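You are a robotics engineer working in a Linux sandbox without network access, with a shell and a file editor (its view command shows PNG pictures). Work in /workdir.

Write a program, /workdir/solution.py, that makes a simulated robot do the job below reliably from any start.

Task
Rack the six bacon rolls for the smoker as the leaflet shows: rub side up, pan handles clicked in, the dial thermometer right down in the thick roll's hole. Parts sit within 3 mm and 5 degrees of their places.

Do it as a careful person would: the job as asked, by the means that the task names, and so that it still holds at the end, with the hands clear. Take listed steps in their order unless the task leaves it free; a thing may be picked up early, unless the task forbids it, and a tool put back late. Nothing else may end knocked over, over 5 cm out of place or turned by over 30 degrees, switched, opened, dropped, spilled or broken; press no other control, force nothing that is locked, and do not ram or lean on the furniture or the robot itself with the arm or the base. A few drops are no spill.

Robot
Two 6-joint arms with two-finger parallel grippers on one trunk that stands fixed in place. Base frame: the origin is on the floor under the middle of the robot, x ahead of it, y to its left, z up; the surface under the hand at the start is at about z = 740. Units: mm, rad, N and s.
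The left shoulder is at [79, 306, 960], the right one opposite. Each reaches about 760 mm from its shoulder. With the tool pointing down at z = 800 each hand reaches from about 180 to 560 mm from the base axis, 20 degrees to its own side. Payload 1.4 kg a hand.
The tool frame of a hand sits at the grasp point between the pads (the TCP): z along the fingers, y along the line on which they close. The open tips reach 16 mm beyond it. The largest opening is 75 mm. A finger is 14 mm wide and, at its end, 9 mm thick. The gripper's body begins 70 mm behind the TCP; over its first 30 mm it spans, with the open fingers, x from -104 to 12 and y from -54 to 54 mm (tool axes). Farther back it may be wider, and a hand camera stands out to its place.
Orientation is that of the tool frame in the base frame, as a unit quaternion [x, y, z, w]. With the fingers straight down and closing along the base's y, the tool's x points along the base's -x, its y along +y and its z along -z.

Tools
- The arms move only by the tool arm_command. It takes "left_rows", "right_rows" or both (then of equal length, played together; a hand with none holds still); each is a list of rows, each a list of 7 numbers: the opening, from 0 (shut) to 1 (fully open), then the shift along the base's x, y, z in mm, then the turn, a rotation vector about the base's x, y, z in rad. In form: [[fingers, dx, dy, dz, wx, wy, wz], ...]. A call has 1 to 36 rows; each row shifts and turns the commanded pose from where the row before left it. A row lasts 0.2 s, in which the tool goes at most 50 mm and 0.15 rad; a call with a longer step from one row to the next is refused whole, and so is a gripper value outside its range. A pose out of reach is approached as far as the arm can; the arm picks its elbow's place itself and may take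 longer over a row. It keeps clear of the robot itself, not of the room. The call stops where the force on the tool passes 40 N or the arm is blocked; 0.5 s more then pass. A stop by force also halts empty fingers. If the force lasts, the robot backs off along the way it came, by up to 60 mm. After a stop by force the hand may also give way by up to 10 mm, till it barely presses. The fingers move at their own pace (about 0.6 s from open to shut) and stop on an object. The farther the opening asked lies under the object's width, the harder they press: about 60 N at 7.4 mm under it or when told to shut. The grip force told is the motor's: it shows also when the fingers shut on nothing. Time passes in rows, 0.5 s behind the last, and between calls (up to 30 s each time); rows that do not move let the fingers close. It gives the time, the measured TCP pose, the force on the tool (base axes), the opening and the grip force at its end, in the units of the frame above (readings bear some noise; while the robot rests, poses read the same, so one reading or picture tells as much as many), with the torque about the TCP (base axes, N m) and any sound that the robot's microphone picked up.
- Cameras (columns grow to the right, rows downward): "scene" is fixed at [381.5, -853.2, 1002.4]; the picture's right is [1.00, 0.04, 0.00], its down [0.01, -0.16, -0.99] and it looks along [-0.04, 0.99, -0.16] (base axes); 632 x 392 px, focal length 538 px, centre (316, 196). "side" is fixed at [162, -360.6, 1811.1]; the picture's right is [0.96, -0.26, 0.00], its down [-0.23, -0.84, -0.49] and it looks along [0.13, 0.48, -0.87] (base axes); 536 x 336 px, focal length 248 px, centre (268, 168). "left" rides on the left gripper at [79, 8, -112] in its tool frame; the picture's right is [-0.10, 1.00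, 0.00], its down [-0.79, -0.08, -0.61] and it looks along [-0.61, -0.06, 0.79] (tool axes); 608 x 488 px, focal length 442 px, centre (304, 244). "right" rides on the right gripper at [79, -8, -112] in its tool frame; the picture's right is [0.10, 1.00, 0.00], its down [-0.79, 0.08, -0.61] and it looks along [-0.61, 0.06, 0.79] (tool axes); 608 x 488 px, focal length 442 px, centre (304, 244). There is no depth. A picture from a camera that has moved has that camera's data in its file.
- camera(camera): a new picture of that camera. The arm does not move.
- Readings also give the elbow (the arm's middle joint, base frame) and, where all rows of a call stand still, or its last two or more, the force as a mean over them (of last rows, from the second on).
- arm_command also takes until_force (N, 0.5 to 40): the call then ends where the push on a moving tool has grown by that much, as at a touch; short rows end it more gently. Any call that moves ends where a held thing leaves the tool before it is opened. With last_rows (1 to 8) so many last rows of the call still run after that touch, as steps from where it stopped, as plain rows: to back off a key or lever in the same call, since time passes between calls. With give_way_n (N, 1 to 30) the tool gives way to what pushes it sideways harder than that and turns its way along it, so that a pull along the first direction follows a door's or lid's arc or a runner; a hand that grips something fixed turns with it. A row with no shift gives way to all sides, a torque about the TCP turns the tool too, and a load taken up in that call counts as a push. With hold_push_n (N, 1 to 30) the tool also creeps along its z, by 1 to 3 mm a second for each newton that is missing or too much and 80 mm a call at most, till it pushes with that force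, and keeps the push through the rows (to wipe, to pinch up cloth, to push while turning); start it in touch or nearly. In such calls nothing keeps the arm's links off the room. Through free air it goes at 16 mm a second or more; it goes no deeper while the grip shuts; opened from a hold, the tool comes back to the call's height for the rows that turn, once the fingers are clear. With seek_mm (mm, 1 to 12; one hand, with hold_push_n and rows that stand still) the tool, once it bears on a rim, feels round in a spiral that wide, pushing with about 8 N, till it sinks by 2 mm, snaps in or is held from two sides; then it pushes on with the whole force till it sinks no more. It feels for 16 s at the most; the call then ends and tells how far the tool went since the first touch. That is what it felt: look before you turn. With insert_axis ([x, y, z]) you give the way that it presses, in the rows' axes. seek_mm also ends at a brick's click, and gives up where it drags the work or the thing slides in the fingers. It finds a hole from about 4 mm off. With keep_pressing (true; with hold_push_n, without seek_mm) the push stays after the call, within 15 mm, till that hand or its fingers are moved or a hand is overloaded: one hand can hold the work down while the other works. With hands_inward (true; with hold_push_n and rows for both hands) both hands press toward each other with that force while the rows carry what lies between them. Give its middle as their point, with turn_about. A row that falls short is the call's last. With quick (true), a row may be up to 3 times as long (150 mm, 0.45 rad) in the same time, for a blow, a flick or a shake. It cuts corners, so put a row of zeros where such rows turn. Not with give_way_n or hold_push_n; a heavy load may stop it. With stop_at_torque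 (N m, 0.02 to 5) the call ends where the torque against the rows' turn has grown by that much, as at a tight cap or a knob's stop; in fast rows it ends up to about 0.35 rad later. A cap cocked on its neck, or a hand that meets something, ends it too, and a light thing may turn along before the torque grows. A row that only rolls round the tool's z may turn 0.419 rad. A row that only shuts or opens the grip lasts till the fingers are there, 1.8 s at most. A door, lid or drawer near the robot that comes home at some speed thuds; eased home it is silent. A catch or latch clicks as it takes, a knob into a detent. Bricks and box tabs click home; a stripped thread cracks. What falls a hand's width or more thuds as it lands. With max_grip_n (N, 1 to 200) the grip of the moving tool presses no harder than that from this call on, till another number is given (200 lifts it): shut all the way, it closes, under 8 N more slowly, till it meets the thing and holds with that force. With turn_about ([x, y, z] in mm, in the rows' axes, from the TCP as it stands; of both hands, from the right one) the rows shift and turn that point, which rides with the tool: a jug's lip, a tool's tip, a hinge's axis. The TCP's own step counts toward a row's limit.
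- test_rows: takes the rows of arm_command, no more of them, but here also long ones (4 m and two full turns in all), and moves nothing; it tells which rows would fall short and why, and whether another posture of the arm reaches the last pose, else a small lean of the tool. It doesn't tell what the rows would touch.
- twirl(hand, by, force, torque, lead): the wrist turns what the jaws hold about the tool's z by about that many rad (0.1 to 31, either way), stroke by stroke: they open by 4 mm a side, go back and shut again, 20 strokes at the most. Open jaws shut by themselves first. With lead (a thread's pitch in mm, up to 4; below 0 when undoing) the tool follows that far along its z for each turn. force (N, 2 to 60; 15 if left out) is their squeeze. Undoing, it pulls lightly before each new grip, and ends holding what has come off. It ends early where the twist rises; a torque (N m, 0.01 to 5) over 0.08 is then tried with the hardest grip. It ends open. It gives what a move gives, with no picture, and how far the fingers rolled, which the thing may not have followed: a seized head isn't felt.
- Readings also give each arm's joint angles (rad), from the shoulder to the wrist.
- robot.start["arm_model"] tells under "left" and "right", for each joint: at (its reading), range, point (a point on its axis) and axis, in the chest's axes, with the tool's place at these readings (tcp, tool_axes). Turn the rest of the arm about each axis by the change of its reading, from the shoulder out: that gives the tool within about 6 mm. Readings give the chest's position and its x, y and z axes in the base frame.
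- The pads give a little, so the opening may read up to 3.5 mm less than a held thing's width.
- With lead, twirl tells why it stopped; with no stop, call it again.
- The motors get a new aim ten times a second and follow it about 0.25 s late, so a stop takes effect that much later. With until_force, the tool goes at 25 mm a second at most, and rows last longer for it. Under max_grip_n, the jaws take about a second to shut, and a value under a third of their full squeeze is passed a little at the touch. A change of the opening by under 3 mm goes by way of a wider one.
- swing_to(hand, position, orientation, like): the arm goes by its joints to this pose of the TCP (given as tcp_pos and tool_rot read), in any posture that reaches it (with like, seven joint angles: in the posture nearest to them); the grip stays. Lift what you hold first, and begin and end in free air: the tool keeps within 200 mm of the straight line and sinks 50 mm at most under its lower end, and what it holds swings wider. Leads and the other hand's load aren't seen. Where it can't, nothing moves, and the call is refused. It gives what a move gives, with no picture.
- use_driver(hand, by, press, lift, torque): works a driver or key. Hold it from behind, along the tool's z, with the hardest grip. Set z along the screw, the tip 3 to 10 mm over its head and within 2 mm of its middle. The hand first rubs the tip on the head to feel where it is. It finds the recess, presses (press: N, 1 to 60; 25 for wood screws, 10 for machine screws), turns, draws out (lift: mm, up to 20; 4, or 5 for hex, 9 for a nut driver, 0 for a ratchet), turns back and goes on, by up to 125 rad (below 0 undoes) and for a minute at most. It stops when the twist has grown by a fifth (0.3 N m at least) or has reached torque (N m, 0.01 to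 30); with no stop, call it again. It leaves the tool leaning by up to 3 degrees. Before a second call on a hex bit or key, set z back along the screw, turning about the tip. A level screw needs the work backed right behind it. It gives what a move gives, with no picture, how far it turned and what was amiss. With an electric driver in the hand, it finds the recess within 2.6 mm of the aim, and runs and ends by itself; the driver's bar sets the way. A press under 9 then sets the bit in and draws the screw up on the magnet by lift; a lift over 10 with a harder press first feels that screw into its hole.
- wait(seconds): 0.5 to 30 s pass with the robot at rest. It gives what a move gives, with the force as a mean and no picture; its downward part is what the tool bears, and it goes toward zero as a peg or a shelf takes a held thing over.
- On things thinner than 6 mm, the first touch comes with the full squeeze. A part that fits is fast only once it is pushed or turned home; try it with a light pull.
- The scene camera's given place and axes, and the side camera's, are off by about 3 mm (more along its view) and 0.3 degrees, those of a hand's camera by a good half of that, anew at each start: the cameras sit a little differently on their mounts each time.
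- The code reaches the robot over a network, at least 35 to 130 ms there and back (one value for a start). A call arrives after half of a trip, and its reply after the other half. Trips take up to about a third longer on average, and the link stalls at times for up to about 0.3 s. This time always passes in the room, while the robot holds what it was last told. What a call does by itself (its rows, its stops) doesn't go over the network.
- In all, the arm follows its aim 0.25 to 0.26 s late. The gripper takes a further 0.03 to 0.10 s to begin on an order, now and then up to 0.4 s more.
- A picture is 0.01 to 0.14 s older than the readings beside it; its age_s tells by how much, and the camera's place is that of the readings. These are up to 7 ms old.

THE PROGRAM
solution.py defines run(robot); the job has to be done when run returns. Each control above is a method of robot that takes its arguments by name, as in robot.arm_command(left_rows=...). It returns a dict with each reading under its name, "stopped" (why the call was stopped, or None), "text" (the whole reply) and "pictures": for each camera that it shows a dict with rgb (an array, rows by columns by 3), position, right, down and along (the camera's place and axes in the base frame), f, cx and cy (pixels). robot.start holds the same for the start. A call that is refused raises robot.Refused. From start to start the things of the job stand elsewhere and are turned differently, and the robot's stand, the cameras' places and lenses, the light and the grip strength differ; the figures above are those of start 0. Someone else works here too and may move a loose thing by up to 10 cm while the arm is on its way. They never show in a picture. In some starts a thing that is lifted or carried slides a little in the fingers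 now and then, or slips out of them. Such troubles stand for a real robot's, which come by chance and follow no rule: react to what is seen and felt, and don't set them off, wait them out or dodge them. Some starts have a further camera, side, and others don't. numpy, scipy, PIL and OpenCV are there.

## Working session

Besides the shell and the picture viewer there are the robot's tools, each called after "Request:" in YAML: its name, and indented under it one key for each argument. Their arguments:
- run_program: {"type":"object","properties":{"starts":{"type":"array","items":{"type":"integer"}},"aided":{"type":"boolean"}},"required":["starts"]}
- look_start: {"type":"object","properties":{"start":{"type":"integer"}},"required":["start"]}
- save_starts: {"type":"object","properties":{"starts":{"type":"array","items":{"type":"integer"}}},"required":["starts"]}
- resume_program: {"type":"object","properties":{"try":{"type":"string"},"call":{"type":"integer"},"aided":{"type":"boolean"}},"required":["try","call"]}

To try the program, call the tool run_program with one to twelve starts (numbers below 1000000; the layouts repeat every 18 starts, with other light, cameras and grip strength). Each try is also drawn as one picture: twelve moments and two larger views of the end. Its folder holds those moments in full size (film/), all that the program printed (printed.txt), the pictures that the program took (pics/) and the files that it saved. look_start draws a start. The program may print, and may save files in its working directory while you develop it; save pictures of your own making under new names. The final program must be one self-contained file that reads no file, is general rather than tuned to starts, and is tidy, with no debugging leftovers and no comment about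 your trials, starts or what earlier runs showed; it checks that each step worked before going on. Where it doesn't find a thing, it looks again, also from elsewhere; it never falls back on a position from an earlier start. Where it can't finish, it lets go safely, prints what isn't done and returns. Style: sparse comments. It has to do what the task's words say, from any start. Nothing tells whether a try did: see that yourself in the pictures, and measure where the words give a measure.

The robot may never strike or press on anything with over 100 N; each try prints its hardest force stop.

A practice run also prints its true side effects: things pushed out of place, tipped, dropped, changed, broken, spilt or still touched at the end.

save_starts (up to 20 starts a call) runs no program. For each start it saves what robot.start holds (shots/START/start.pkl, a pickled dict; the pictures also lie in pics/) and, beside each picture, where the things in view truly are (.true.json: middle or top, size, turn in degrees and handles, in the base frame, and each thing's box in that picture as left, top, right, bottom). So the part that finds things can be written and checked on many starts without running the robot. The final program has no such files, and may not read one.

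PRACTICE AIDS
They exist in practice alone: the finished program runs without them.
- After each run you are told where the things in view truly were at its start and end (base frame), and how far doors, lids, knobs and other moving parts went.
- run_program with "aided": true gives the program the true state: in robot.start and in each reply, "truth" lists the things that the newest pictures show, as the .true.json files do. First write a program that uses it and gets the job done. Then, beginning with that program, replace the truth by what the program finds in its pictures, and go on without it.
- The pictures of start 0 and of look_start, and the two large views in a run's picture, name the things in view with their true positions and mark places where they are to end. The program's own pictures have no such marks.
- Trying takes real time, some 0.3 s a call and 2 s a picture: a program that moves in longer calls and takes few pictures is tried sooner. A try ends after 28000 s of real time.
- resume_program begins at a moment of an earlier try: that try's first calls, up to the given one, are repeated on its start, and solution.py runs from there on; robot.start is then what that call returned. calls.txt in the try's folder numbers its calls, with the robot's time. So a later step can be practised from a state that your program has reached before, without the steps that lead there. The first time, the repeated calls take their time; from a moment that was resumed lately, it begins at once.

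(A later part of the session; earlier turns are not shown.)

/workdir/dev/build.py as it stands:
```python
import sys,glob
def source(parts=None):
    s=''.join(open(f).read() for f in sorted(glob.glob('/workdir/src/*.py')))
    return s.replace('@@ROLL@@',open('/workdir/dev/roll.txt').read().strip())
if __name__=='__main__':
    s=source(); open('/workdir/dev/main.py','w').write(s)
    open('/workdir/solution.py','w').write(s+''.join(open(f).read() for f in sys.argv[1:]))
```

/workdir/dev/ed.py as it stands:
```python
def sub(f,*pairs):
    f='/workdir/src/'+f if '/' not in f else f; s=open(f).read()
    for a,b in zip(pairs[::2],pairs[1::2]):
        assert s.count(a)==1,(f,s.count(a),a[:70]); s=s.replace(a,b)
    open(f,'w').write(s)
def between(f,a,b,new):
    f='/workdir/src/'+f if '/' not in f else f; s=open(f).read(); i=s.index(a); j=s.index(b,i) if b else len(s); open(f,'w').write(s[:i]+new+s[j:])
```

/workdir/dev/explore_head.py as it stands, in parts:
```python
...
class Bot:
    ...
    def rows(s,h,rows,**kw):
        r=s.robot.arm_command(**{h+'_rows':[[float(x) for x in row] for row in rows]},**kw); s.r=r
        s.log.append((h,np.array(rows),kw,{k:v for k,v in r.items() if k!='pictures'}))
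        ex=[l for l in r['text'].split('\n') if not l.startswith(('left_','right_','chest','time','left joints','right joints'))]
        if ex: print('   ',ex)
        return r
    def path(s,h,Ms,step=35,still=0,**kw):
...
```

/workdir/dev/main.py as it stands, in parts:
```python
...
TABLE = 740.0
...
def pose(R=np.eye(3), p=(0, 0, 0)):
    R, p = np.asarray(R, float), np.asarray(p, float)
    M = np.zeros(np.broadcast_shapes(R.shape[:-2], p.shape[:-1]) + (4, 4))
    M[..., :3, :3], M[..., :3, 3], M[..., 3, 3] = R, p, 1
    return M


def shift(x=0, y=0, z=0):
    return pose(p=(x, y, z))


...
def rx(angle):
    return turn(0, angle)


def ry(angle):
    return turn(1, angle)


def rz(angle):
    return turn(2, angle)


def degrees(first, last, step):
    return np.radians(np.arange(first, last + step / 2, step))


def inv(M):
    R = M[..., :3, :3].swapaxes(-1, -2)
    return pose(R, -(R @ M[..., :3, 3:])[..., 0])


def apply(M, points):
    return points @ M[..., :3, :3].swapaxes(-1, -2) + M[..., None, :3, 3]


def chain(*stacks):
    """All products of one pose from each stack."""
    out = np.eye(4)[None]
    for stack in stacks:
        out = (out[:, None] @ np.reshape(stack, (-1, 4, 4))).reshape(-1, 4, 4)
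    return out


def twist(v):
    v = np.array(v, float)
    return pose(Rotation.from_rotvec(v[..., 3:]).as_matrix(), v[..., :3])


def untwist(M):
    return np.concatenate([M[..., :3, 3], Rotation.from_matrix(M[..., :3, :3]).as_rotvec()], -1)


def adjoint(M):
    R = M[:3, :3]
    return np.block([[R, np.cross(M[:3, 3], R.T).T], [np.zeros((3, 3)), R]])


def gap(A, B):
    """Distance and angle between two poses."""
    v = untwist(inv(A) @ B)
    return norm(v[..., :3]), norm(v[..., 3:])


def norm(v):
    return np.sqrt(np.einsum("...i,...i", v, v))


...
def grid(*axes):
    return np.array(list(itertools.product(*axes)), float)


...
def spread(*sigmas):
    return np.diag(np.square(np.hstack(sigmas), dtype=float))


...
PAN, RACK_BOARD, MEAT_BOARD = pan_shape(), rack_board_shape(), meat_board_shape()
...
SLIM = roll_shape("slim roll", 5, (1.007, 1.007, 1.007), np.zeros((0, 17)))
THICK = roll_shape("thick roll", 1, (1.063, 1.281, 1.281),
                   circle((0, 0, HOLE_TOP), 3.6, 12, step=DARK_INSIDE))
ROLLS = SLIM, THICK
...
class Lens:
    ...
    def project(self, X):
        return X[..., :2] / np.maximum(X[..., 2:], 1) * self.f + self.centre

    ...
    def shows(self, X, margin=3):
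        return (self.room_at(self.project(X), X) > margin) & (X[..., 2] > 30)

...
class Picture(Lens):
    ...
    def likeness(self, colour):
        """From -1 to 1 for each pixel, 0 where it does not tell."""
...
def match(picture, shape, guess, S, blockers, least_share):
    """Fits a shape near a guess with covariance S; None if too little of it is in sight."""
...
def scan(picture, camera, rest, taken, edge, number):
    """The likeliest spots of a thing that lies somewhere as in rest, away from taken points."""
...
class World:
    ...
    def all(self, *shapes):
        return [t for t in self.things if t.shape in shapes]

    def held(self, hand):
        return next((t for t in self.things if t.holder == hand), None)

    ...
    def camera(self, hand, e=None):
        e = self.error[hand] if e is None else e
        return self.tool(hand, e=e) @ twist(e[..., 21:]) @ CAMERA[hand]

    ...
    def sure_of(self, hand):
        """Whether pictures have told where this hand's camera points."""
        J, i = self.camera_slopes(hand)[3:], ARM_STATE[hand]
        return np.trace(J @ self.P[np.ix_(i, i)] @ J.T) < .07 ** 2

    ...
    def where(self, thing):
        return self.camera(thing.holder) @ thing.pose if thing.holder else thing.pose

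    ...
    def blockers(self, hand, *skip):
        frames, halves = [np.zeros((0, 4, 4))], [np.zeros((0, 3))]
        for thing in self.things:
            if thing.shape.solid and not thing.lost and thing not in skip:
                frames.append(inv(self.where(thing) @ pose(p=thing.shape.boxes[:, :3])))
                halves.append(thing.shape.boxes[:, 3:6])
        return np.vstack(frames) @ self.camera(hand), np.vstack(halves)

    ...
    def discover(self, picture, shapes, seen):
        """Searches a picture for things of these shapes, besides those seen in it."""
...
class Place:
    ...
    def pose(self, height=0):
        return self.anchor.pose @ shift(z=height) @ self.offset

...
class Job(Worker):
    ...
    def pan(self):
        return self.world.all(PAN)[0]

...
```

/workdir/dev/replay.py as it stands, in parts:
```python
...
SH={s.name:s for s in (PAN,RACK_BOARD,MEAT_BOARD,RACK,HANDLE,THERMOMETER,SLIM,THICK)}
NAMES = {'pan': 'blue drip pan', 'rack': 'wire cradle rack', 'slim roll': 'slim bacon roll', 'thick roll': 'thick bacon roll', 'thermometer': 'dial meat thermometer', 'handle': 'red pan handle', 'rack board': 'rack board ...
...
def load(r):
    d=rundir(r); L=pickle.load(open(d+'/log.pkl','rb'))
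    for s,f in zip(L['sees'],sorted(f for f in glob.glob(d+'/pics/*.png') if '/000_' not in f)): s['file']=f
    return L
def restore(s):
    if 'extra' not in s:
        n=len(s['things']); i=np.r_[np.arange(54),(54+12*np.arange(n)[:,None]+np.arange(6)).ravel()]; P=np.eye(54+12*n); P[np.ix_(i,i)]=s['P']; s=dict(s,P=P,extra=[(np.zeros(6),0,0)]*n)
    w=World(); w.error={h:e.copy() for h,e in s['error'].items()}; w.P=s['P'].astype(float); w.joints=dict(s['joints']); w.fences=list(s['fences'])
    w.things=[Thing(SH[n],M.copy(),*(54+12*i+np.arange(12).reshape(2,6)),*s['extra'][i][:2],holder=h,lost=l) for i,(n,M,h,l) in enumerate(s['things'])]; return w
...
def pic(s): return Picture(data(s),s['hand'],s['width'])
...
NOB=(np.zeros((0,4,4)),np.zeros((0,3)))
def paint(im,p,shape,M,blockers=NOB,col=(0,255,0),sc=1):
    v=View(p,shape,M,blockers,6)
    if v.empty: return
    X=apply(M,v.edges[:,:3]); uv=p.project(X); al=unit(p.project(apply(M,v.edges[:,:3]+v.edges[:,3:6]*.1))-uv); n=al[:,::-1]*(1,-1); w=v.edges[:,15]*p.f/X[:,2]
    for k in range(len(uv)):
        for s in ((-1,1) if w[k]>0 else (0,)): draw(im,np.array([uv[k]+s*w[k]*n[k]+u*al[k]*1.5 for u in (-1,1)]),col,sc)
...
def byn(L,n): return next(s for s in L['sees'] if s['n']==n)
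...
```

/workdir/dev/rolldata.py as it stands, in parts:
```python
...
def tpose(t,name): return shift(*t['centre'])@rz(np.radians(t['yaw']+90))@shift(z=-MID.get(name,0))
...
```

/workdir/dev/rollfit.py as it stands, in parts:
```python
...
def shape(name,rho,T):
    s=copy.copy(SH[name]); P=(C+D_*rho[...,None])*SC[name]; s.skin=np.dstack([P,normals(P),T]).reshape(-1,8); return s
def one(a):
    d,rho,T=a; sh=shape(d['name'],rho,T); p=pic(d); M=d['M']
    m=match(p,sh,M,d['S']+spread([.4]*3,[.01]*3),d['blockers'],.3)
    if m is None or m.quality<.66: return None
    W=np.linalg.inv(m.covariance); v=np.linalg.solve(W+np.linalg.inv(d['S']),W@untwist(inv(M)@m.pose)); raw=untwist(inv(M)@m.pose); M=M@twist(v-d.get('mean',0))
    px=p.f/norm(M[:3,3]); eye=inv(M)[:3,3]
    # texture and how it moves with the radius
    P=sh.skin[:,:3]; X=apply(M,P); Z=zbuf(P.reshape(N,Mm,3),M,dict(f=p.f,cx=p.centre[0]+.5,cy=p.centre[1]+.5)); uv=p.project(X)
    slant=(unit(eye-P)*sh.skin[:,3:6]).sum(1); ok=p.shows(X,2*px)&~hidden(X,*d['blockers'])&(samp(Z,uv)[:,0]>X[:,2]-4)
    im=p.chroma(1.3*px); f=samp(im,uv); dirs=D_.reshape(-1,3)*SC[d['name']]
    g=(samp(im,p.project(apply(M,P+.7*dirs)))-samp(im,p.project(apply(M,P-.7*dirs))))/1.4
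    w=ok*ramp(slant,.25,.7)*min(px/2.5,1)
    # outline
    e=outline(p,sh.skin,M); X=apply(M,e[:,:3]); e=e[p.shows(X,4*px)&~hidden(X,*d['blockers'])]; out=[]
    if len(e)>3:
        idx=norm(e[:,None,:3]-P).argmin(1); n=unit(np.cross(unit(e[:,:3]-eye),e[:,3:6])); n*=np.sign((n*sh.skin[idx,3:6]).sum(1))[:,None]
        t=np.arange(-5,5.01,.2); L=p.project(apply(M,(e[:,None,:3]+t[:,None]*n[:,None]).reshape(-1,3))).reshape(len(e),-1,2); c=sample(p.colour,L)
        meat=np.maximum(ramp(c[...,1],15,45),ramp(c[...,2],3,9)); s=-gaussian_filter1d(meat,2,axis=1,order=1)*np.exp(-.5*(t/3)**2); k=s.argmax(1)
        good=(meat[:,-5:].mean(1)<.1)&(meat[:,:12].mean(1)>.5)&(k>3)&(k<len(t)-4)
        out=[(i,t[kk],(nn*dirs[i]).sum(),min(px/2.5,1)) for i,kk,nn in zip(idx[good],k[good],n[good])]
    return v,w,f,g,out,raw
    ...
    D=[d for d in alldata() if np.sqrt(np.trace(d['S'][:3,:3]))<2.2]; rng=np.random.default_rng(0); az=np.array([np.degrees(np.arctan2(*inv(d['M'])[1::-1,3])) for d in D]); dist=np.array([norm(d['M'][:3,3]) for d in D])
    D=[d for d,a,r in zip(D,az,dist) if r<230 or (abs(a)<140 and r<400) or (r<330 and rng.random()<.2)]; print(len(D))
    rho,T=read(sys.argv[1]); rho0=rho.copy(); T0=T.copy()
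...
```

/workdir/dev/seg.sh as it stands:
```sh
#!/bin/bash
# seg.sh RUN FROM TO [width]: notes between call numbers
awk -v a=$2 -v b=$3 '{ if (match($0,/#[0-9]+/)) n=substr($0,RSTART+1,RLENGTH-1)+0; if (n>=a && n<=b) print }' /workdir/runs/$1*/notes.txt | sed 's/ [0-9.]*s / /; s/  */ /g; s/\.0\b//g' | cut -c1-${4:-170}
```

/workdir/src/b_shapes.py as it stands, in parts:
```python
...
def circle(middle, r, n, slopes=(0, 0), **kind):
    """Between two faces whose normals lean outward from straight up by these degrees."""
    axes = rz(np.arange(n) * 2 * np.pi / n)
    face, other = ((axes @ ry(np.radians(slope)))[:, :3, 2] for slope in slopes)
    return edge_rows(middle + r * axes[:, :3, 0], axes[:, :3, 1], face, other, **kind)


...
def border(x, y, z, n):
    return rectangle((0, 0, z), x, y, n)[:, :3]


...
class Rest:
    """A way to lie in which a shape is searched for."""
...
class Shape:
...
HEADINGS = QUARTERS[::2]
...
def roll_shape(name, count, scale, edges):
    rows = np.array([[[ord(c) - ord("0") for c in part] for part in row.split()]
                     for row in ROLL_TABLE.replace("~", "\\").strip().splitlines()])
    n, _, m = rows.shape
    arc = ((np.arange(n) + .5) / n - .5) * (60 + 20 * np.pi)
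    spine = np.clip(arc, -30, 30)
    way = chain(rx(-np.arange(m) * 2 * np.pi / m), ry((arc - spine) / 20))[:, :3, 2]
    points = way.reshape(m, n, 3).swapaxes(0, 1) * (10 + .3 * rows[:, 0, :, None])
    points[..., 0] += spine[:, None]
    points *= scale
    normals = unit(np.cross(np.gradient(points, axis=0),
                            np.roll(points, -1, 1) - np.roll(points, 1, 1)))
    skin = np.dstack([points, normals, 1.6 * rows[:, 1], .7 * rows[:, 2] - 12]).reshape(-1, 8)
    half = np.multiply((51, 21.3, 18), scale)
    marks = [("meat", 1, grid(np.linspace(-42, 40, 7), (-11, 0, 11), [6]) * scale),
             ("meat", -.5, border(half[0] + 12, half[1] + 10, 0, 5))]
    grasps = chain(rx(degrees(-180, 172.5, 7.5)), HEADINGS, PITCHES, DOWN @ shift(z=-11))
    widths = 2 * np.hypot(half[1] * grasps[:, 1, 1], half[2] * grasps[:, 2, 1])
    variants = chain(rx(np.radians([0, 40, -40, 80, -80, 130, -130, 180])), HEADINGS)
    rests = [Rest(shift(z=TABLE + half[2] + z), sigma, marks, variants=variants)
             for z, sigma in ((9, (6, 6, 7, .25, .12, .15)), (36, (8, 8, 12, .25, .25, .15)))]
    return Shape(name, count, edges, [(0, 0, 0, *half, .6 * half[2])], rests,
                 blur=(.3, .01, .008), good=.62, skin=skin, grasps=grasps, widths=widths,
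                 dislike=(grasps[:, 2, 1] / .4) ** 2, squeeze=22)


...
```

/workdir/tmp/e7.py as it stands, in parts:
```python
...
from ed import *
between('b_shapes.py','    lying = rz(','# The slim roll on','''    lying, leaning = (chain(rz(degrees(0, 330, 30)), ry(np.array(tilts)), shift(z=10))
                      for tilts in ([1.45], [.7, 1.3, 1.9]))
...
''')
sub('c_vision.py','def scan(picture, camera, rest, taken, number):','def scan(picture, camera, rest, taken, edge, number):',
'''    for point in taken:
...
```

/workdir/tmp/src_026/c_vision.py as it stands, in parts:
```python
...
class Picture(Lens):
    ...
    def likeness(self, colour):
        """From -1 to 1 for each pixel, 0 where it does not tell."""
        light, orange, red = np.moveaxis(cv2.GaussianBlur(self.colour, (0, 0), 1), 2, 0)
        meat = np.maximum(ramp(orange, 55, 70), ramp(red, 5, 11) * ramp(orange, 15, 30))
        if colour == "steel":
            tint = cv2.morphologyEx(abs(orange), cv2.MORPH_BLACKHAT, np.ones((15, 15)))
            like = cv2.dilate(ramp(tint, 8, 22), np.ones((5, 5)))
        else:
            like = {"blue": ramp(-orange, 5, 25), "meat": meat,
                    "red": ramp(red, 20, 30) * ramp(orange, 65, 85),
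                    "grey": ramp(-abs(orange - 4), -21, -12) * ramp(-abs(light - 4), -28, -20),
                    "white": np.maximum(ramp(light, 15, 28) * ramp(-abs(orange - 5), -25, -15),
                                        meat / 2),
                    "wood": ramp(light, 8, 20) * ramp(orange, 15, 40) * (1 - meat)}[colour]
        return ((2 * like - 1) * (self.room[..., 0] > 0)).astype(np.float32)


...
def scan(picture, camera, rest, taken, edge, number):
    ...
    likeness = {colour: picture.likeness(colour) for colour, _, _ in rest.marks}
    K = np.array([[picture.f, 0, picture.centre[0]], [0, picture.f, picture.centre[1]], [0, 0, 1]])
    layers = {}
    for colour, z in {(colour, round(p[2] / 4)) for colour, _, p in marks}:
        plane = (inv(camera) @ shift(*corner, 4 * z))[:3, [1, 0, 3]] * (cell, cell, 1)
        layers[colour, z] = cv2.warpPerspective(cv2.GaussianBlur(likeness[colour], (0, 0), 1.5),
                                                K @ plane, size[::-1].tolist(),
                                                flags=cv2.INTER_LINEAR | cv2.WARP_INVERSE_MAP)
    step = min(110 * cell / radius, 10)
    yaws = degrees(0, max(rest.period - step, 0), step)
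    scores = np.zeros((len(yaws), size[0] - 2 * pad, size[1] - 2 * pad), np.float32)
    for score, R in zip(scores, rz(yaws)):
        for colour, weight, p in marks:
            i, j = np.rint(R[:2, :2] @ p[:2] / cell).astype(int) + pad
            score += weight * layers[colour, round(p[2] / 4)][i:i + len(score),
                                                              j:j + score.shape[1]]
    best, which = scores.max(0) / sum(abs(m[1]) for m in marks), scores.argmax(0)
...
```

```bash
cd /workdir && cat > dev/rolltilt.py <<'E'
"""samples of tipped rolls"""
import sys; sys.path.insert(0,'/workdir/dev')
from replay import *
from rolldata import tpose
out=[]
for r in sys.argv[2:]:
    L=load(r); pan=None; group={}
    for s in L['sees']:
        if not s['truth']: continue
        for t in s['truth']:
            if t['name']==NAMES['pan']: pan=tpose(t,'pan')
        w=restore(s['post']); h=s['hand']
        rolls=[(t,n) for t in s['truth'] for n in ('slim roll','thick roll') if t['name']==NAMES[n] and t['tilt']>=70 and t['foot_top_z'][0]<752]
        if pan is None or not w.all(PAN) or not w.sure_of(h) or not rolls or w.held(h): continue
        G=pan@inv(w.all(PAN)[0].pose)
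        if G[0,0]<0: G=pan@rz(np.pi)@inv(w.all(PAN)[0].pose)
        C=G@w.camera(h); p=pic(s); t,n=rolls[0]
        X=apply(inv(C),np.array([t['centre']],float))
        if not p.shows(X).all() or norm(X)[0]>470: continue
        own=[u for u in w.all(*ROLLS) if norm((G@w.where(u))[:3,3]-t['centre'])<45]
        H=np.linalg.inv(spread([2.5]*3,[.01]*3)); g=np.zeros(6)
        for k,sig in (('pan',(.1,.001)),('rack',(.4,.004)),('meat board',(.4,.005)),('slim roll',(.4,.01))):
            for u in s['truth']:
                if u['name']!=NAMES[k] or u['tilt']>0 or u['centre'][2]>(765 if k=='rack' else 790): continue
                M=inv(C)@tpose(u,k); A=adjoint(inv(M)); o=[v for v in w.all(SH[k]) if norm((G@w.where(v))[:3,3]-u['centre'])<50]
                m=match(p,SH[k],M,A@spread([2.5]*3,[.01]*3)@A.T,w.blockers(h,*o,*own),.08)
                if m and m.quality>.8:
                    R=m.covariance+spread(sig[0],sig[0],.2,.001,.001,sig[1]); W=np.linalg.inv(R); H+=A.T@W@A; g-=A.T@W@untwist(inv(M)@m.pose)
        Sc=np.linalg.inv(H); C=C@twist(Sc@g); standing=t['foot_top_z'][1]-t['foot_top_z'][0]>90
        cands=[inv(C)@tpose(t,n)@(ry if standing else rx)(sg*np.radians(t['tilt'])) for sg in (1,-1)]; q=[]
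        for M in cands:
            m=match(p,SH[n],M,spread([1.5]*3,[.02]*3),w.blockers(h,*own),.3); q.append(m.quality if m else np.nan)
        group.setdefault(tuple(t['centre']),[]).append((q,[dict(run=r,n=s['n'],name=n,M=M,S=adjoint(inv(M))@Sc@adjoint(inv(M)).T+spread([.3]*3,.008,.008,.008),blockers=w.blockers(h,*own),file=s['file'],data=s['data'],hand=h,width=s['width'],held=False,z=0,tipped=True) for M in cands]))
    for c,g in group.items():
        Q=np.array([q for q,_ in g]); k=np.nanmean(Q,0).argmax(); print(r,c,len(g),np.nanmean(Q,0),k,Q[:,k]); out+=[d[k] for q,d in g if q[k]==q[k]]
pickle.dump(out,open(sys.argv[1],'wb')); print(len(out))
E
ls -d runs/*start12 runs/*start16; python dev/rolltilt.py tmp/rt.pkl 028_start1 019_start12 023_start12 023_start16 026_start16 2>&1 | tail -20
```

```text
runs/009_start12
runs/010_start12
runs/010_start16
runs/019_start12
runs/023_start12
runs/023_start16
runs/026_start16
028_start1 (355.0, -31.0, 798.0) 19 [0.54 0.22] 0 [0.77 0.69 0.65 0.52 0.64 0.75 0.63 0.73 0.72 0.6  0.4  0.54 0.12 0.6  0.24 0.74 0.31 0.18 0.38]
019_start12 (527.0, 493.0, 767.0) 7 [0.65 0.35] 0 [0.64 0.57 0.76 0.48 0.74 0.7  0.65]
023_start12 (527.0, 493.0, 767.0) 2 [0.66 0.38] 0 [0.65 0.68]
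023_start16 (619.0, 575.0, 767.0) 3 [0.41 0.48] 1 [0.61 0.29 0.55]
026_start16 (619.0, 575.0, 767.0) 7 [0.41 0.5 ] 1 [0.65 0.52 0.59 0.43 0.27 0.69 0.39]
38
```

```bash
cd /workdir && cp dev/roll.txt tmp/roll_old.txt && python - <<'E'
import sys; sys.path.insert(0,'dev')
from ed import *
sub('dev/rollfit.py','m.quality<.66','m.quality<(.1 if "tipped" in d else .66)','''or (r<330 and rng.random()<.2)]; print(len(D))''','''or (r<330 and rng.random()<.2)]; D+=pickle.load(open('/workdir/tmp/rt.pkl','rb'))*2; print(len(D))''')
E
cat > tmp/t23.py <<'E'
import sys; sys.path.insert(0,'/workdir/dev')
from replay import *
D=pickle.load(open('tmp/rt.pkl','rb')); out={}
for d in D:
    m=match(pic(d),SH[d['name']],d['M'],spread([2]*3,[.03]*3),d['blockers'],.3)
    out.setdefault(d['run'],[]).append((m.quality,*gap(d['M'],m.pose)) if m else (np.nan,)*3)
for k,v in out.items(): v=np.array(v); print(k,v[:,0],np.nanmedian(v[:,1:],0)*(1,57))
E
time python dev/rollfit.py tmp/roll_old.txt 5 && python tmp/t23.py && python - <<'E'
import pickle,numpy as np,cv2
rho,T,w=pickle.load(open('/workdir/tmp/roll2.pkl','rb'))
ims=[np.clip(x,0,255).astype('u1') for x in ((rho-12)*16,T[...,0]*2.2,(T[...,1]+8)*6,np.log1p(w)*50)]
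cv2.imwrite('/workdir/tmp/m.png',cv2.resize(np.hstack([np.pad(np.roll(i,0,1),1) for i in ims]),None,fx=8,fy=8,interpolation=0))
E
```

```text
511
0 511 mean [-0.03 -0.01  0.15] [ 0.    0.02 -0.  ] outline 4377 0.2 0.6 dr 0.28 0.05 tex [8.67 1.98]
1 511 mean [-0.   -0.05  0.15] [-0.01  0.   -0.01] outline 4320 0.2 0.4 dr 0.12 0.07 tex [8.43 1.91]
2 511 mean [-0.01 -0.05  0.12] [-0.01 -0.02 -0.01] outline 4300 0.2 0.4 dr 0.08 0.1 tex [8.32 1.88]
3 511 mean [-0.02 -0.03  0.11] [-0.01 -0.03 -0.02] outline 4333 0.2 0.4 dr 0.06 0.11 tex [8.29 1.87]
4 511 mean [-0.01 -0.03  0.11] [-0.02 -0.03 -0.01] outline 4345 0.2 0.4 dr 0.06 0.13 tex [8.26 1.85]
028_start1 [0.76 0.7  0.67 0.71 0.68 0.77 0.74 0.74 0.71 0.69 0.69 0.73 0.73 0.77 0.7  0.77 0.64 0.7  0.72] [2.94 1.34]
019_start12 [0.77 0.78 0.79 0.79 0.81 0.78 0.75] [2.85 1.24]
023_start12 [0.78 0.78] [4.13 2.82]
023_start16 [0.8  0.82 0.86] [1.47 1.35]
026_start16 [0.79 0.84 0.85 0.84 0.82 0.85 0.83] [1.59 1.6 ]
real	4m6.175s
user	7m54.802s
sys	0m4.925s
```

View /workdir/tmp/m.png

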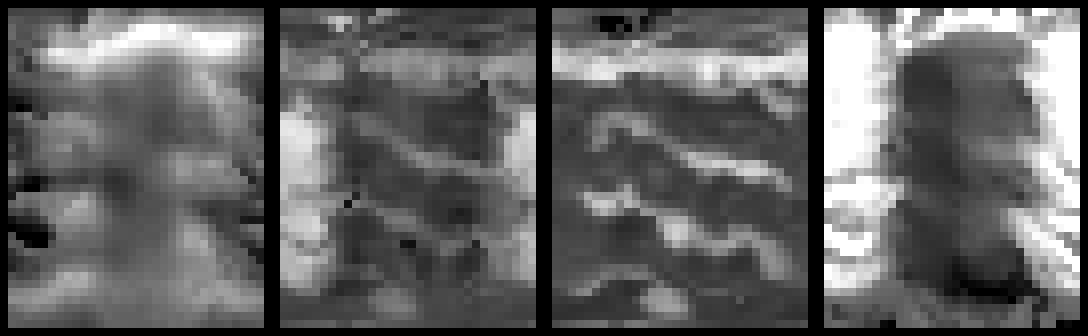

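```bash
cd /workdir && python - <<'E'
import sys; sys.path.insert(0,'/workdir/dev')
from replay import *
D=pickle.load(open('tmp/rt.pkl','rb')); ims=[]
for d in [D[i] for i in (0,3,10,12,14,16,17,18,19,22,28,35)]:
    p=pic(d); im=cv2.resize(cv2.imread(d['file']),None,fx=2,fy=2,interpolation=cv2.INTER_CUBIC); paint(im,p,SH[d['name']],d['M'],NOB,(0,255,0),2)
    c=(2*p.project(d['M'][:3,3])).astype(int); r=int(2*70*p.f/d['M'][2,3]); im=cv2.copyMakeBorder(im,600,600,600,600,0)[600+c[1]-r:600+c[1]+r,600+c[0]-r:600+c[0]+r]; ims.append(cv2.resize(im,(300,300)))
cv2.imwrite('tmp/m2.png',np.vstack([np.hstack(ims[i:i+4]) for i in (0,4,8)]))
E
```

```text
(no output)
```

View /workdir/tmp/m2.png

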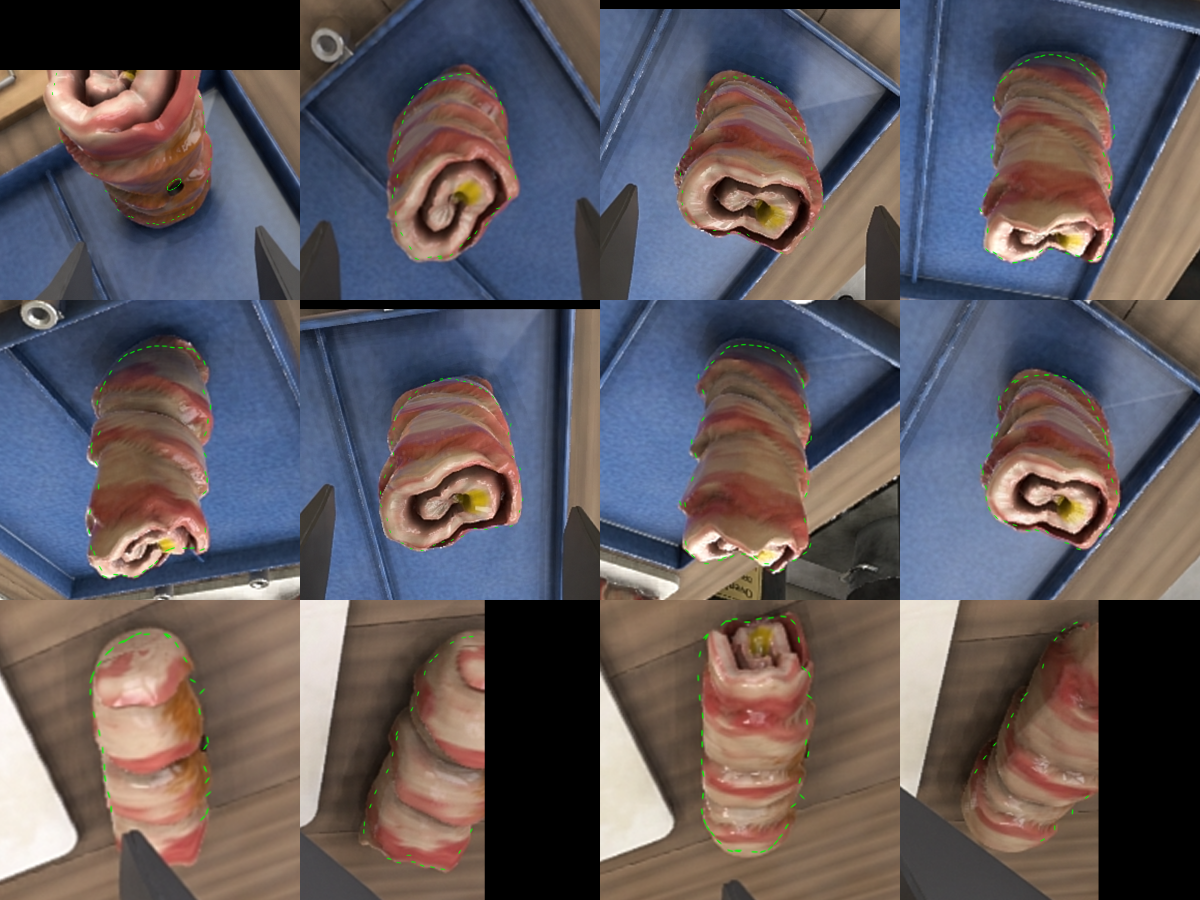

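```bash
cd /workdir && cat > tmp/t24.py <<'E'
"""discovery of tipped rolls in their samples"""
import sys; sys.path.insert(0,'/workdir/dev')
from replay import *
from multiprocessing import Pool
cv2.setNumThreads(1)
D=pickle.load(open('tmp/rt.pkl','rb')); Ls={r:load(r) for r in {d['run'] for d in D}}
def one(d):
    s=byn(Ls[d['run']],d['n']); w=restore(s['post']); p=pic(d); h=d['hand']; W=w.camera(h)@d['M']
    for t in w.all(THICK): t.lost=True
    w.things=[t for t in w.things if t.shape is not SLIM or norm(t.pose[:3,3]-W[:3,3])>40]
    sc=[]
    for rest in SLIM.rests:
        hits=scan(p,w.camera(h),rest,[t.pose[:3,3] for t in w.all(SLIM)],w.edge,6)
        k=[i for i,H in enumerate(hits) if norm(H[:2,3]-W[:2,3])<35]; sc.append((k[0],round(norm(hits[k[0]][:2,3]-W[:2,3])),round(np.degrees(np.arccos(abs(hits[k[0]][:3,0]@W[:3,0]))))) if k else None)
    t0=time.time(); seen={}; w.discover(p,ROLLS,seen)
    return f"{d['run']} {d['n']} d={norm(d['M'][:3,3]):.0f} {sc} {time.time()-t0:.0f}s "+' '.join(f"{t.shape.name} {gap(t.pose,w.camera(h)@d['M'])[0]:.0f}mm {np.degrees(gap(t.pose,W)[1]):.0f}deg" for t in seen)
with Pool(2) as p: print('\n'.join(p.map(one,[d for d in D if d['run'][:3] in sys.argv[1:]])))
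E
python tmp/t24.py 019 023 026
```

```text
019_start12 13 d=435 [None, (5, 9, 5)] 20s slim roll 190mm 170deg
019_start12 25 d=441 [(1, 34, 66), None] 10s slim roll 179mm 114deg
019_start12 33 d=377 [(0, 14, 0), (1, 10, 10)] 4s thick roll 15mm 5deg
019_start12 136 d=345 [None, None] 9s slim roll 189mm 171deg slim roll 190mm 170deg
019_start12 205 d=209 [(0, 10, 0), (0, 25, 15)] 3s thick roll 5mm 1deg
019_start12 207 d=169 [(0, 6, 20), None] 8s thick roll 6mm 12deg
019_start12 209 d=148 [(1, 7, 79), None] 29s 
023_start12 13 d=438 [None, (5, 10, 4)] 24s slim roll 330mm 172deg slim roll 190mm 170deg
023_start12 33 d=420 [(0, 10, 5), (0, 7, 0)] 8s thick roll 5mm 4deg
023_start16 14 d=412 [(0, 21, 6), None] 4s thick roll 4mm 1deg
023_start16 22 d=364 [None, None] 19s thick roll 3mm 4deg
023_start16 30 d=319 [(0, 2, 1), (0, 33, 14)] 2s thick roll 2mm 2deg
026_start16 16 d=407 [(0, 21, 1), None] 8s thick roll 4mm 4deg
026_start16 28 d=330 [(0, 33, 77), (0, 31, 4)] 11s 
026_start16 36 d=374 [None, None] 34s slim roll 226mm 129deg
026_start16 54 d=400 [None, None] 28s 
026_start16 60 d=357 [(5, 33, 62), None] 22s slim roll 266mm 77deg slim roll 191mm 78deg slim roll 192mm 78deg
026_start16 76 d=284 [(0, 17, 23), (0, 27, 1)] 1s thick roll 3mm 1deg
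026_start16 92 d=314 [(1, 26, 9), None] 15s thick roll 2mm 6deg
```

```bash
cd /workdir && cat > tmp/t25.py <<'E'
import sys; sys.path.insert(0,'/workdir/dev')
from replay import *
D=pickle.load(open('tmp/rt.pkl','rb')); rows=[]
for d in [D[i] for i in (19,20,22,24,25,28,29,31,33,34,35,37)]:
    p=pic(d); c=(p.project(d['M'][:3,3])).astype(int); r=int(85*p.f/d['M'][2,3]); col=cv2.GaussianBlur(p.colour,(0,0),1)
    ims=[cv2.imread(d['file'])]+[cv2.applyColorMap(np.clip(x,0,255).astype('u1'),cv2.COLORMAP_TURBO) for x in ((col[...,0]+20)*4,col[...,1]*3,(col[...,2]+4)*14,(p.likeness('meat')+1)*127)]
    rows.append(np.vstack([cv2.resize(cv2.copyMakeBorder(im,600,600,600,600,0)[600+c[1]-r:600+c[1]+r,600+c[0]-r:600+c[0]+r],(125,125)) for im in ims]))
cv2.imwrite('tmp/m.png',np.hstack(rows))
E
python tmp/t25.py
```

```text
(no output)
```

View /workdir/tmp/m.png

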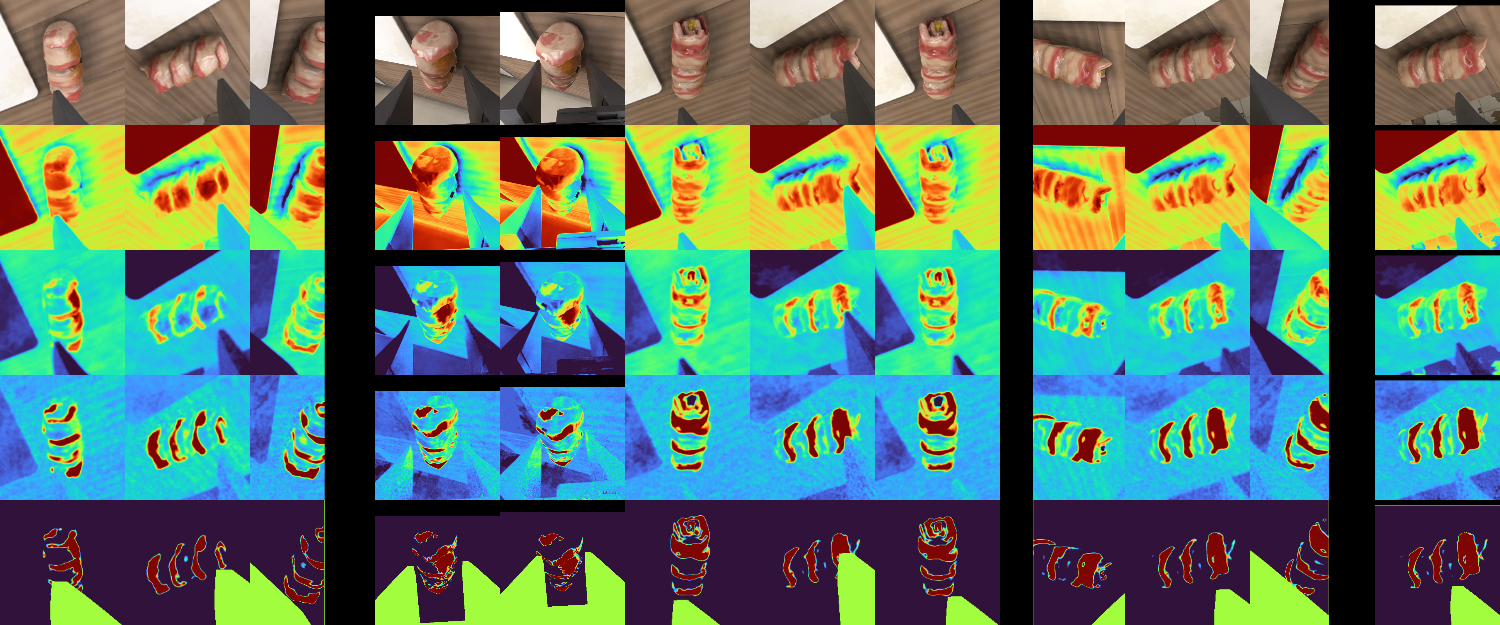

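```bash
cd /workdir && python - <<'E'
import sys; sys.path.insert(0,'dev')
from ed import *
between('b_shapes.py','    marks = [("meat", 1, grid','    grasps = chain(rx(degrees(-180','''    marks = [("meat", 1, grid(np.linspace(-42, 40, 7), (-11, 0, 11), [6]) * scale),
             ("meat", -.5, border(half[0] + 12, half[1] + 10, 0, 5))]
    streaks = [("streaks", *mark[1:]) for mark in marks]
    end = [("streaks", 1, circle((0, 0, 40), 12, 8)[:, :3]),
           ("streaks", 1, grid([0], [0], (-30, -15, 0, 15)))]
''')
between('b_shapes.py','    variants = chain(rx(np.radians([0, 40','    return Shape(name, count','''    upright, tipped = (chain(rx(np.radians(tilts)), HEADINGS)
                       for tilts in ([0, 40, -40], [80, -80, 125, -125, 180]))
    low, high = (6, 6, 7, .25, .12, .15), (8, 8, 12, .25, .25, .15)
    rests = [Rest(shift(z=TABLE + half[2] + 9), low, marks, variants=upright),
             Rest(shift(z=TABLE + half[1] + 6), low, streaks, variants=tipped),
             Rest(shift(z=TABLE + half[2] + 36), high, streaks, variants=[*upright, *tipped]),
             Rest(shift(z=TABLE + half[0] + 7), (8, 8, 8, .05, .05, .3), end, 0,
                  chain(rz(degrees(0, 315, 45)), ry(np.radians([90, -90]))))]
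''')
sub('c_vision.py','"meat": meat,','"meat": meat, "streaks": meat,','''    step = min(110''','''        if colour == "streaks":
            disc = cv2.getStructuringElement(cv2.MORPH_ELLIPSE, (9, 9))
            layers[colour, z] = cv2.morphologyEx(layers[colour, z], cv2.MORPH_CLOSE, disc)
    step = min(110''')
E
python tmp/t24.py 019 023 026 028
```

```text
Still running in the background as job /tmp/bash_jobs.1000/9993fabd6b8d (pid 8234).
```

```bash
cat /tmp/bash_jobs.1000/9993fabd6b8d/stdout /tmp/bash_jobs.1000/9993fabd6b8d/stderr
```

```text
028_start1 64 d=194 [(0, 22, 90), (0, 21, 90), (0, 10, 90), (0, 22, 90)] 64s thick roll 3mm 1deg
028_start1 66 d=221 [(0, 22, 90), (0, 22, 90), (0, 14, 90), (0, 8, 90)] 61s thick roll 3mm 2deg
028_start1 68 d=271 [(0, 16, 90), (0, 17, 90), (0, 8, 90), (0, 9, 90)] 42s 
028_start1 70 d=273 [(0, 23, 90), (0, 25, 90), (0, 8, 90), (0, 8, 90)] 59s 
028_start1 73 d=272 [(0, 25, 90), (0, 24, 90), (0, 9, 90), (0, 15, 90)] 59s 
028_start1 75 d=321 [(0, 23, 90), (0, 28, 90), (0, 11, 90), (0, 24, 90)] 57s thick roll 5mm 1deg
028_start1 77 d=324 [(1, 15, 90), (2, 2, 90), (0, 11, 90), (0, 16, 90)] 46s slim roll 313mm 124deg thick roll 6mm 1deg
028_start1 79 d=322 [(0, 23, 90), (1, 27, 90), (1, 3, 90), (0, 9, 90)] 59s thick roll 2mm 1deg
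028_start1 81 d=221 [(0, 19, 90), (0, 31, 90), (0, 13, 90), (0, 5, 90)] 71s thick roll 3mm 2deg
028_start1 83 d=223 [(0, 21, 90), (0, 25, 90), (0, 13, 90), (0, 4, 90)] 71s 
028_start1 86 d=219 [(0, 24, 90), (0, 25, 90), (0, 10, 90), (0, 11, 90)] 54s thick roll 2mm 4deg
028_start1 88 d=318 [(0, 26, 89), (0, 30, 89), (0, 11, 89), (0, 11, 90)] 43s thick roll 3mm 1deg
028_start1 90 d=320 [None, (0, 21, 90), (0, 13, 90), (0, 20, 90)] 51s thick roll 4mm 1deg
028_start1 92 d=220 [(0, 33, 90), (0, 32, 90), (0, 16, 90), (0, 4, 90)] 71s thick roll 1mm 1deg
028_start1 94 d=322 [None, None, (3, 15, 90), (0, 13, 90)] 84s thick roll 7mm 3deg
028_start1 96 d=318 [(2, 13, 90), (0, 10, 90), (0, 5, 90), (0, 14, 90)] 49s thick roll 6mm 1deg
028_start1 98 d=220 [(0, 24, 90), (0, 21, 90), (0, 18, 90), (0, 12, 90)] 32s 
028_start1 100 d=321 [None, None, (1, 14, 90), (0, 21, 90)] 66s 
028_start1 102 d=318 [(0, 18, 90), (0, 20, 90), (0, 11, 90), (0, 7, 90)] 36s thick roll 3mm 4deg
019_start12 13 d=435 [None, (2, 6, 0), (3, 21, 0), None] 14s slim roll 190mm 170deg thick roll 10mm 7deg
019_start12 25 d=441 [(1, 34, 66), (0, 15, 12), (3, 33, 64), None] 8s thick roll 4mm 5deg
019_start12 33 d=377 [(0, 14, 0), (0, 18, 15), (0, 9, 10), (1, 13, 7)] 3s thick roll 5mm 1deg
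019_start12 136 d=345 [None, (1, 31, 27), (1, 23, 17), (2, 29, 7)] 70s slim roll 189mm 171deg slim roll 190mm 170deg
019_start12 205 d=209 [(0, 10, 0), (1, 17, 12), (0, 19, 10), None] 3s thick roll 5mm 1deg
019_start12 207 d=169 [(0, 6, 20), (1, 15, 17), (0, 25, 20), None] 25s thick roll 6mm 5deg
019_start12 209 d=148 [(1, 7, 79), (0, 11, 17), (0, 34, 15), None] 16s thick roll 5mm 15deg
023_start12 13 d=438 [None, (1, 3, 0), (4, 22, 0), None] 11s slim roll 330mm 172deg slim roll 190mm 170deg thick roll 9mm 5deg
023_start12 33 d=420 [(0, 10, 5), (0, 10, 5), (0, 9, 0), (1, 27, 7)] 3s thick roll 4mm 3deg
023_start16 14 d=412 [(0, 21, 6), (0, 25, 1), (2, 28, 1), (3, 31, 13)] 5s slim roll 266mm 77deg thick roll 4mm 1deg
023_start16 22 d=364 [None, (0, 21, 4), (2, 22, 77), None] 4s thick roll 7mm 10deg
023_start16 30 d=319 [(0, 2, 1), (0, 10, 9), (0, 27, 9), None] 2s thick roll 2mm 2deg
026_start16 16 d=407 [(0, 21, 1), (0, 25, 1), (2, 26, 4), (3, 29, 13)] 3s thick roll 4mm 4deg
026_start16 28 d=330 [(0, 33, 77), (0, 13, 6), (0, 32, 13), None] 4s thick roll 4mm 1deg
026_start16 36 d=374 [None, (2, 14, 9), (1, 32, 19), None] 15s slim roll 226mm 129deg thick roll 2mm 3deg
026_start16 54 d=400 [None, (0, 21, 6), (2, 32, 57), None] 4s thick roll 5mm 4deg
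026_start16 60 d=357 [(5, 33, 62), (2, 24, 4), None, (4, 22, 13)] 14s slim roll 266mm 77deg slim roll 191mm 78deg thick roll 8mm 6deg
026_start16 76 d=284 [(0, 17, 23), (0, 7, 4), (0, 30, 1), None] 3s thick roll 3mm 1deg
026_start16 92 d=314 [(1, 26, 9), (0, 20, 29), (2, 24, 72), None] 3s thick roll 9mm 17deg
```

```bash
cd /workdir && for s in 4 13; do grep -A7 "^PICK" runs/028_start$s/notes.txt | cut -c1-200; done; grep -A12 "^PICK" runs/028_start1/notes.txt | cut -c1-200
```

```text
PICK slim0 left w=43 at [426.8 270.3 766.3] z=[0.78, 0.01, -0.62] y=[0.02, 1.0, 0.03]
 #36 l 0.5s pan 0.70/0.2, slim0 0.79/1.0, slim1 0.77/0.8, meatB 0.99/0.2, ther 0.83/0.7 (1.7,0.4,-0.1;0,0)
 #38 l 0.7s slim0!! 0.46/1.0**, slim1 0.70/0.8, meatB 0.76/0.2 (1.4,-0.1,0.0;0,0), ther 0.68/0.7 (1.8,0.6,0.2;0,0)
MISHAP the slim roll is gone
BACK_OFF 
STANCE thick roll inf
BACK_OFF 
   #40 left hand out of reach, approached as far as the arm can: row 7 (row 7: the arm would meet the robot's body; short by 8.0 mm and 0.0 rad) F [0.9, 0.0, -0.8]
PICK thick left w=54 at [498.3 354.5 772.4] z=[0.66, -0.24, -0.71] y=[0.21, 0.97, -0.14]
 #38 l 0.4s slim0 0.84/0.5, thick 0.80/0.8, meatB 0.99/0.1, ther 0.60/0.6* (-1.6,0.7,-0.3;0,1)
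 #40 l 0.2s slim0 0.81/0.4, thick 0.70/1.0, ther 0.88/0.4
 #42 l 0.5s slim0 0.79/0.3, thick!! 0.60/0.9**, ther 0.63/0.2
MISHAP the thick roll is gone
BACK_OFF 
BACK_OFF 
PICK thick left w=53 at [460.3 510.9 763.7] z=[0.69, 0.37, -0.62] y=[-0.47, 0.88, 0.0]
 #34 l 0.4s slim4!! 0.43/0.9** (8.9,158.4,28.8;22,25), meatB 0.99/0.1
LOCATE thick
 #36 l 0.2s slim4 0.83/1.0 (9.4,158.2,29.4;23,23), meatB 0.91/0.1
 #38 l 0.8s thick 0.79/0.3 (1.7,0.6,-3.2;1,-2), slim0 0.66/0.2, slim2 0.80/0.7, slim3 0.76/0.3, slim4 0.76/1.0** (22.2,170.3,20.3;25,25), meatB 0.97/0.2
 #40 l 0.5s slim4 0.83/0.6** (11.3,161.7,6.7;26,28), meatB 0.99/0.1
 #42 l 0.2s slim4 0.64/0.8 (10.4,161.0,6.7;26,28)
 #44 l 0.6s slim4!! 0.61/0.8** (10.4,161.0,6.7;26,28)
 #47 l 0.7s thick!! 0.53/0.5** (0.6,0.8,-3.2;-0,-2), slim4!! 0.31/0.6* (10.4,161.0,6.7;26,28)
PUT thick w=54.9 final=False at [336.1 -13.7 797.8] z=[-0.2, -0.76, -0.62] intool [ 1.1  0.2 11. ]
 #49 l 0.5s pan 0.97/0.2, thick!! 0.49/1.0** (-1.4,-1.9,3.0;-178,1), rack0 0.96/0.2
     m#50 [-8.3 -0.6 -2.   0.2 -0.5 -0.4] F [-0.3, 0.5, -2.0]
 #51 l 0.6s pan 0.92/0.3, thick!! 0.55/1.0** (-1.7,-1.9,2.8;-179,0), rack0 0.94/0.1
```

```bash
cd /workdir && dev/seg.sh 028_start1 0 33 330; SC=.7 python dev/replay.py 028_start4:38 028_start13:42 028_start1:36 && echo ok
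```

```text
 #4 l pan 0.93/0.8*
 #6 l pan 0.94/0.6
 #8 l pan 0.91/0.5
 #10 l pan 0.91/0.2, thick 0.88/0.3**, slim0 0.87/1* (2.6,-1.2,-2.9;0,0), slim1 0.86/0.9* (2.3,-0.8,-2.1;1,1), slim2 0.93/1* (3.5,-1.9,-3.6;-0,1), slim3 0.90/1* (2.6,-1.8,-2.5;-0,1), slim4 0.83/0.9** (0.2,163.5,35.4;19,28), ther 0.70/1** (71.1,-101.9,-1.4;0,50), meatB 0.97/0.6 (1.4,0.1,0;-0,0)
 #12 l slim4 0.82/1* (8.3,159.9,29.2;22,25), meatB 0.98/0.1
 #14 l ther!! 0.39/0.5** (70.5,-101.6,-0.7;0,50)
 #16 l ther 0.87/0.8 (-0.9,-0.4,2.5;0,1), meatB 0.95/0.4
 #18 l thick 0.75/0.5 (1.9,0.7,-2.9;0,-2), slim2 0.81/0.4, slim3 0.76/1, ther 0.94/0.8 (0.7,0.1,1.5;0,0), meatB 0.97/0.6
 #21 r pan 0.95/0.6
 #23 r pan 0.95/0.6, meatB 0.99/0.3
 #25 r pan 0.96/0.2, rack0 0.96/1 (1.8,-0.4,0.5;1,0), rack1 0.95/0.7 (1.9,-0.4,0.4;0,0), handle0 0.83/1 (3.4,-1.7,-2.4;0,0), rackB 0.94/0.6*
 #27 r pan 0.87/0.7, slim3 0.83/0.4, rack0 0.96/0.8, rack1 0.96/0.9, handle0 0.73/0.2 (2,-2.4,-1.9;0,0), rackB 0.98/0.6, handle1 0.91/0.7* (22.9,12.3,14.3;0,121)
 #29 r pan 0.99/0.1, rackB 0.95/0.2, handle1 0.90/0.9** (0.7,-0.1,-2.4;0,0)
 #31 r pan 0.84/0.5, meatB 0.84/0.4, rack0 0.96/0.4, rackB 0.96/0.3, handle1 0.83/0.7 (0.1,-0.1,-2;0,0)
STANCE slim roll inf
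STANCE thick roll 24.781930330006062
PICK thick left w=53 at [460.3 510.9 763.7] z=[0.69, 0.37, -0.62] y=[-0.47, 0.88, 0]
 #4 l pan 0.85/0.9*
 #6 l pan 0.93/0.6
 #8 l pan 0.86/0.6
 #10 l pan 0.84/0.2, slim0 0.89/1** (2.1,3.4,-4.1;0,1), slim1 0.89/1** (1.5,1.9,-3.1;0,1), thick 0.88/0.9** (-0.8,1.8,0.5;0,2), slim2 0.88/0.9* (-1.9,0.6,2.4;1,4), slim3 0.83/1* (0.5,4.6,-3.7;-0,1), meatB 0.94/0.6* (0.2,2.6,0.1;0,0)
 #12 l pan 0.82/0.7, slim0 0.83/0.2 (0.8,2,-1.6;0,1), slim1 0.88/1, thick 0.87/1 (0.7,2.5,-0.7;0,1), slim2 0.90/1 (0.1,2.5,-2.5;0,1), slim3 0.87/1 (0.4,3.2,-2.1;-0,1), meatB 0.95/0.4 (0.7,1.9,0.2;0,0), slim4 0.89/1* (2,0.7,-4.8;0,2)
 #14 l pan 0.86/0.3, slim0 0.84/0.5, slim1 0.88/0.8, thick 0.84/0.3, meatB 0.96/0.4
 #16 l slim0 0.85/0.8, slim1 0.84/0.5, thick 0.88/1, slim2 0.76/0.3 (-0.3,1.7,-1.1;0,2), slim3 0.72/0.6 (-0.5,1.7,-0.3;0,1), meatB 0.99/0.5 (-0.5,1.5,0.3;0,0)
 #18 l pan 0.92/0.8, slim0 0.83/0.3, slim1 0.83/0.3, slim4 0.88/0.6
 #20 l 
 #22 l slim0 0.89/0.5, thick 0.85/1, meatB 0.93/0.5, ther 0.88/0.8 (-3.2,-0.5,3;0,1)
 #25 r pan 0.96/0.5*
 #27 r pan 0.91/0.6, meatB 0.91/0.2, slim4 0.77/1
 #29 r pan 0.97/0.3, rack0 0.96/1, rack1 0.97/0.7, handle0 0.90/1 (3.1,0.8,-2.1;-0,0), rackB 0.95/0.6*
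 #31 r rack0 0.95/0.7, rack1 0.97/0.5, rackB 0.96/0.4
 #33 r pan 0.97/0.4, rack0 0.96/0.5, rack1 0.96/0.9, handle0 0.92/0.9* (1.7,-0.3,-1;-0,0), rackB 0.93/0.6
ok
```

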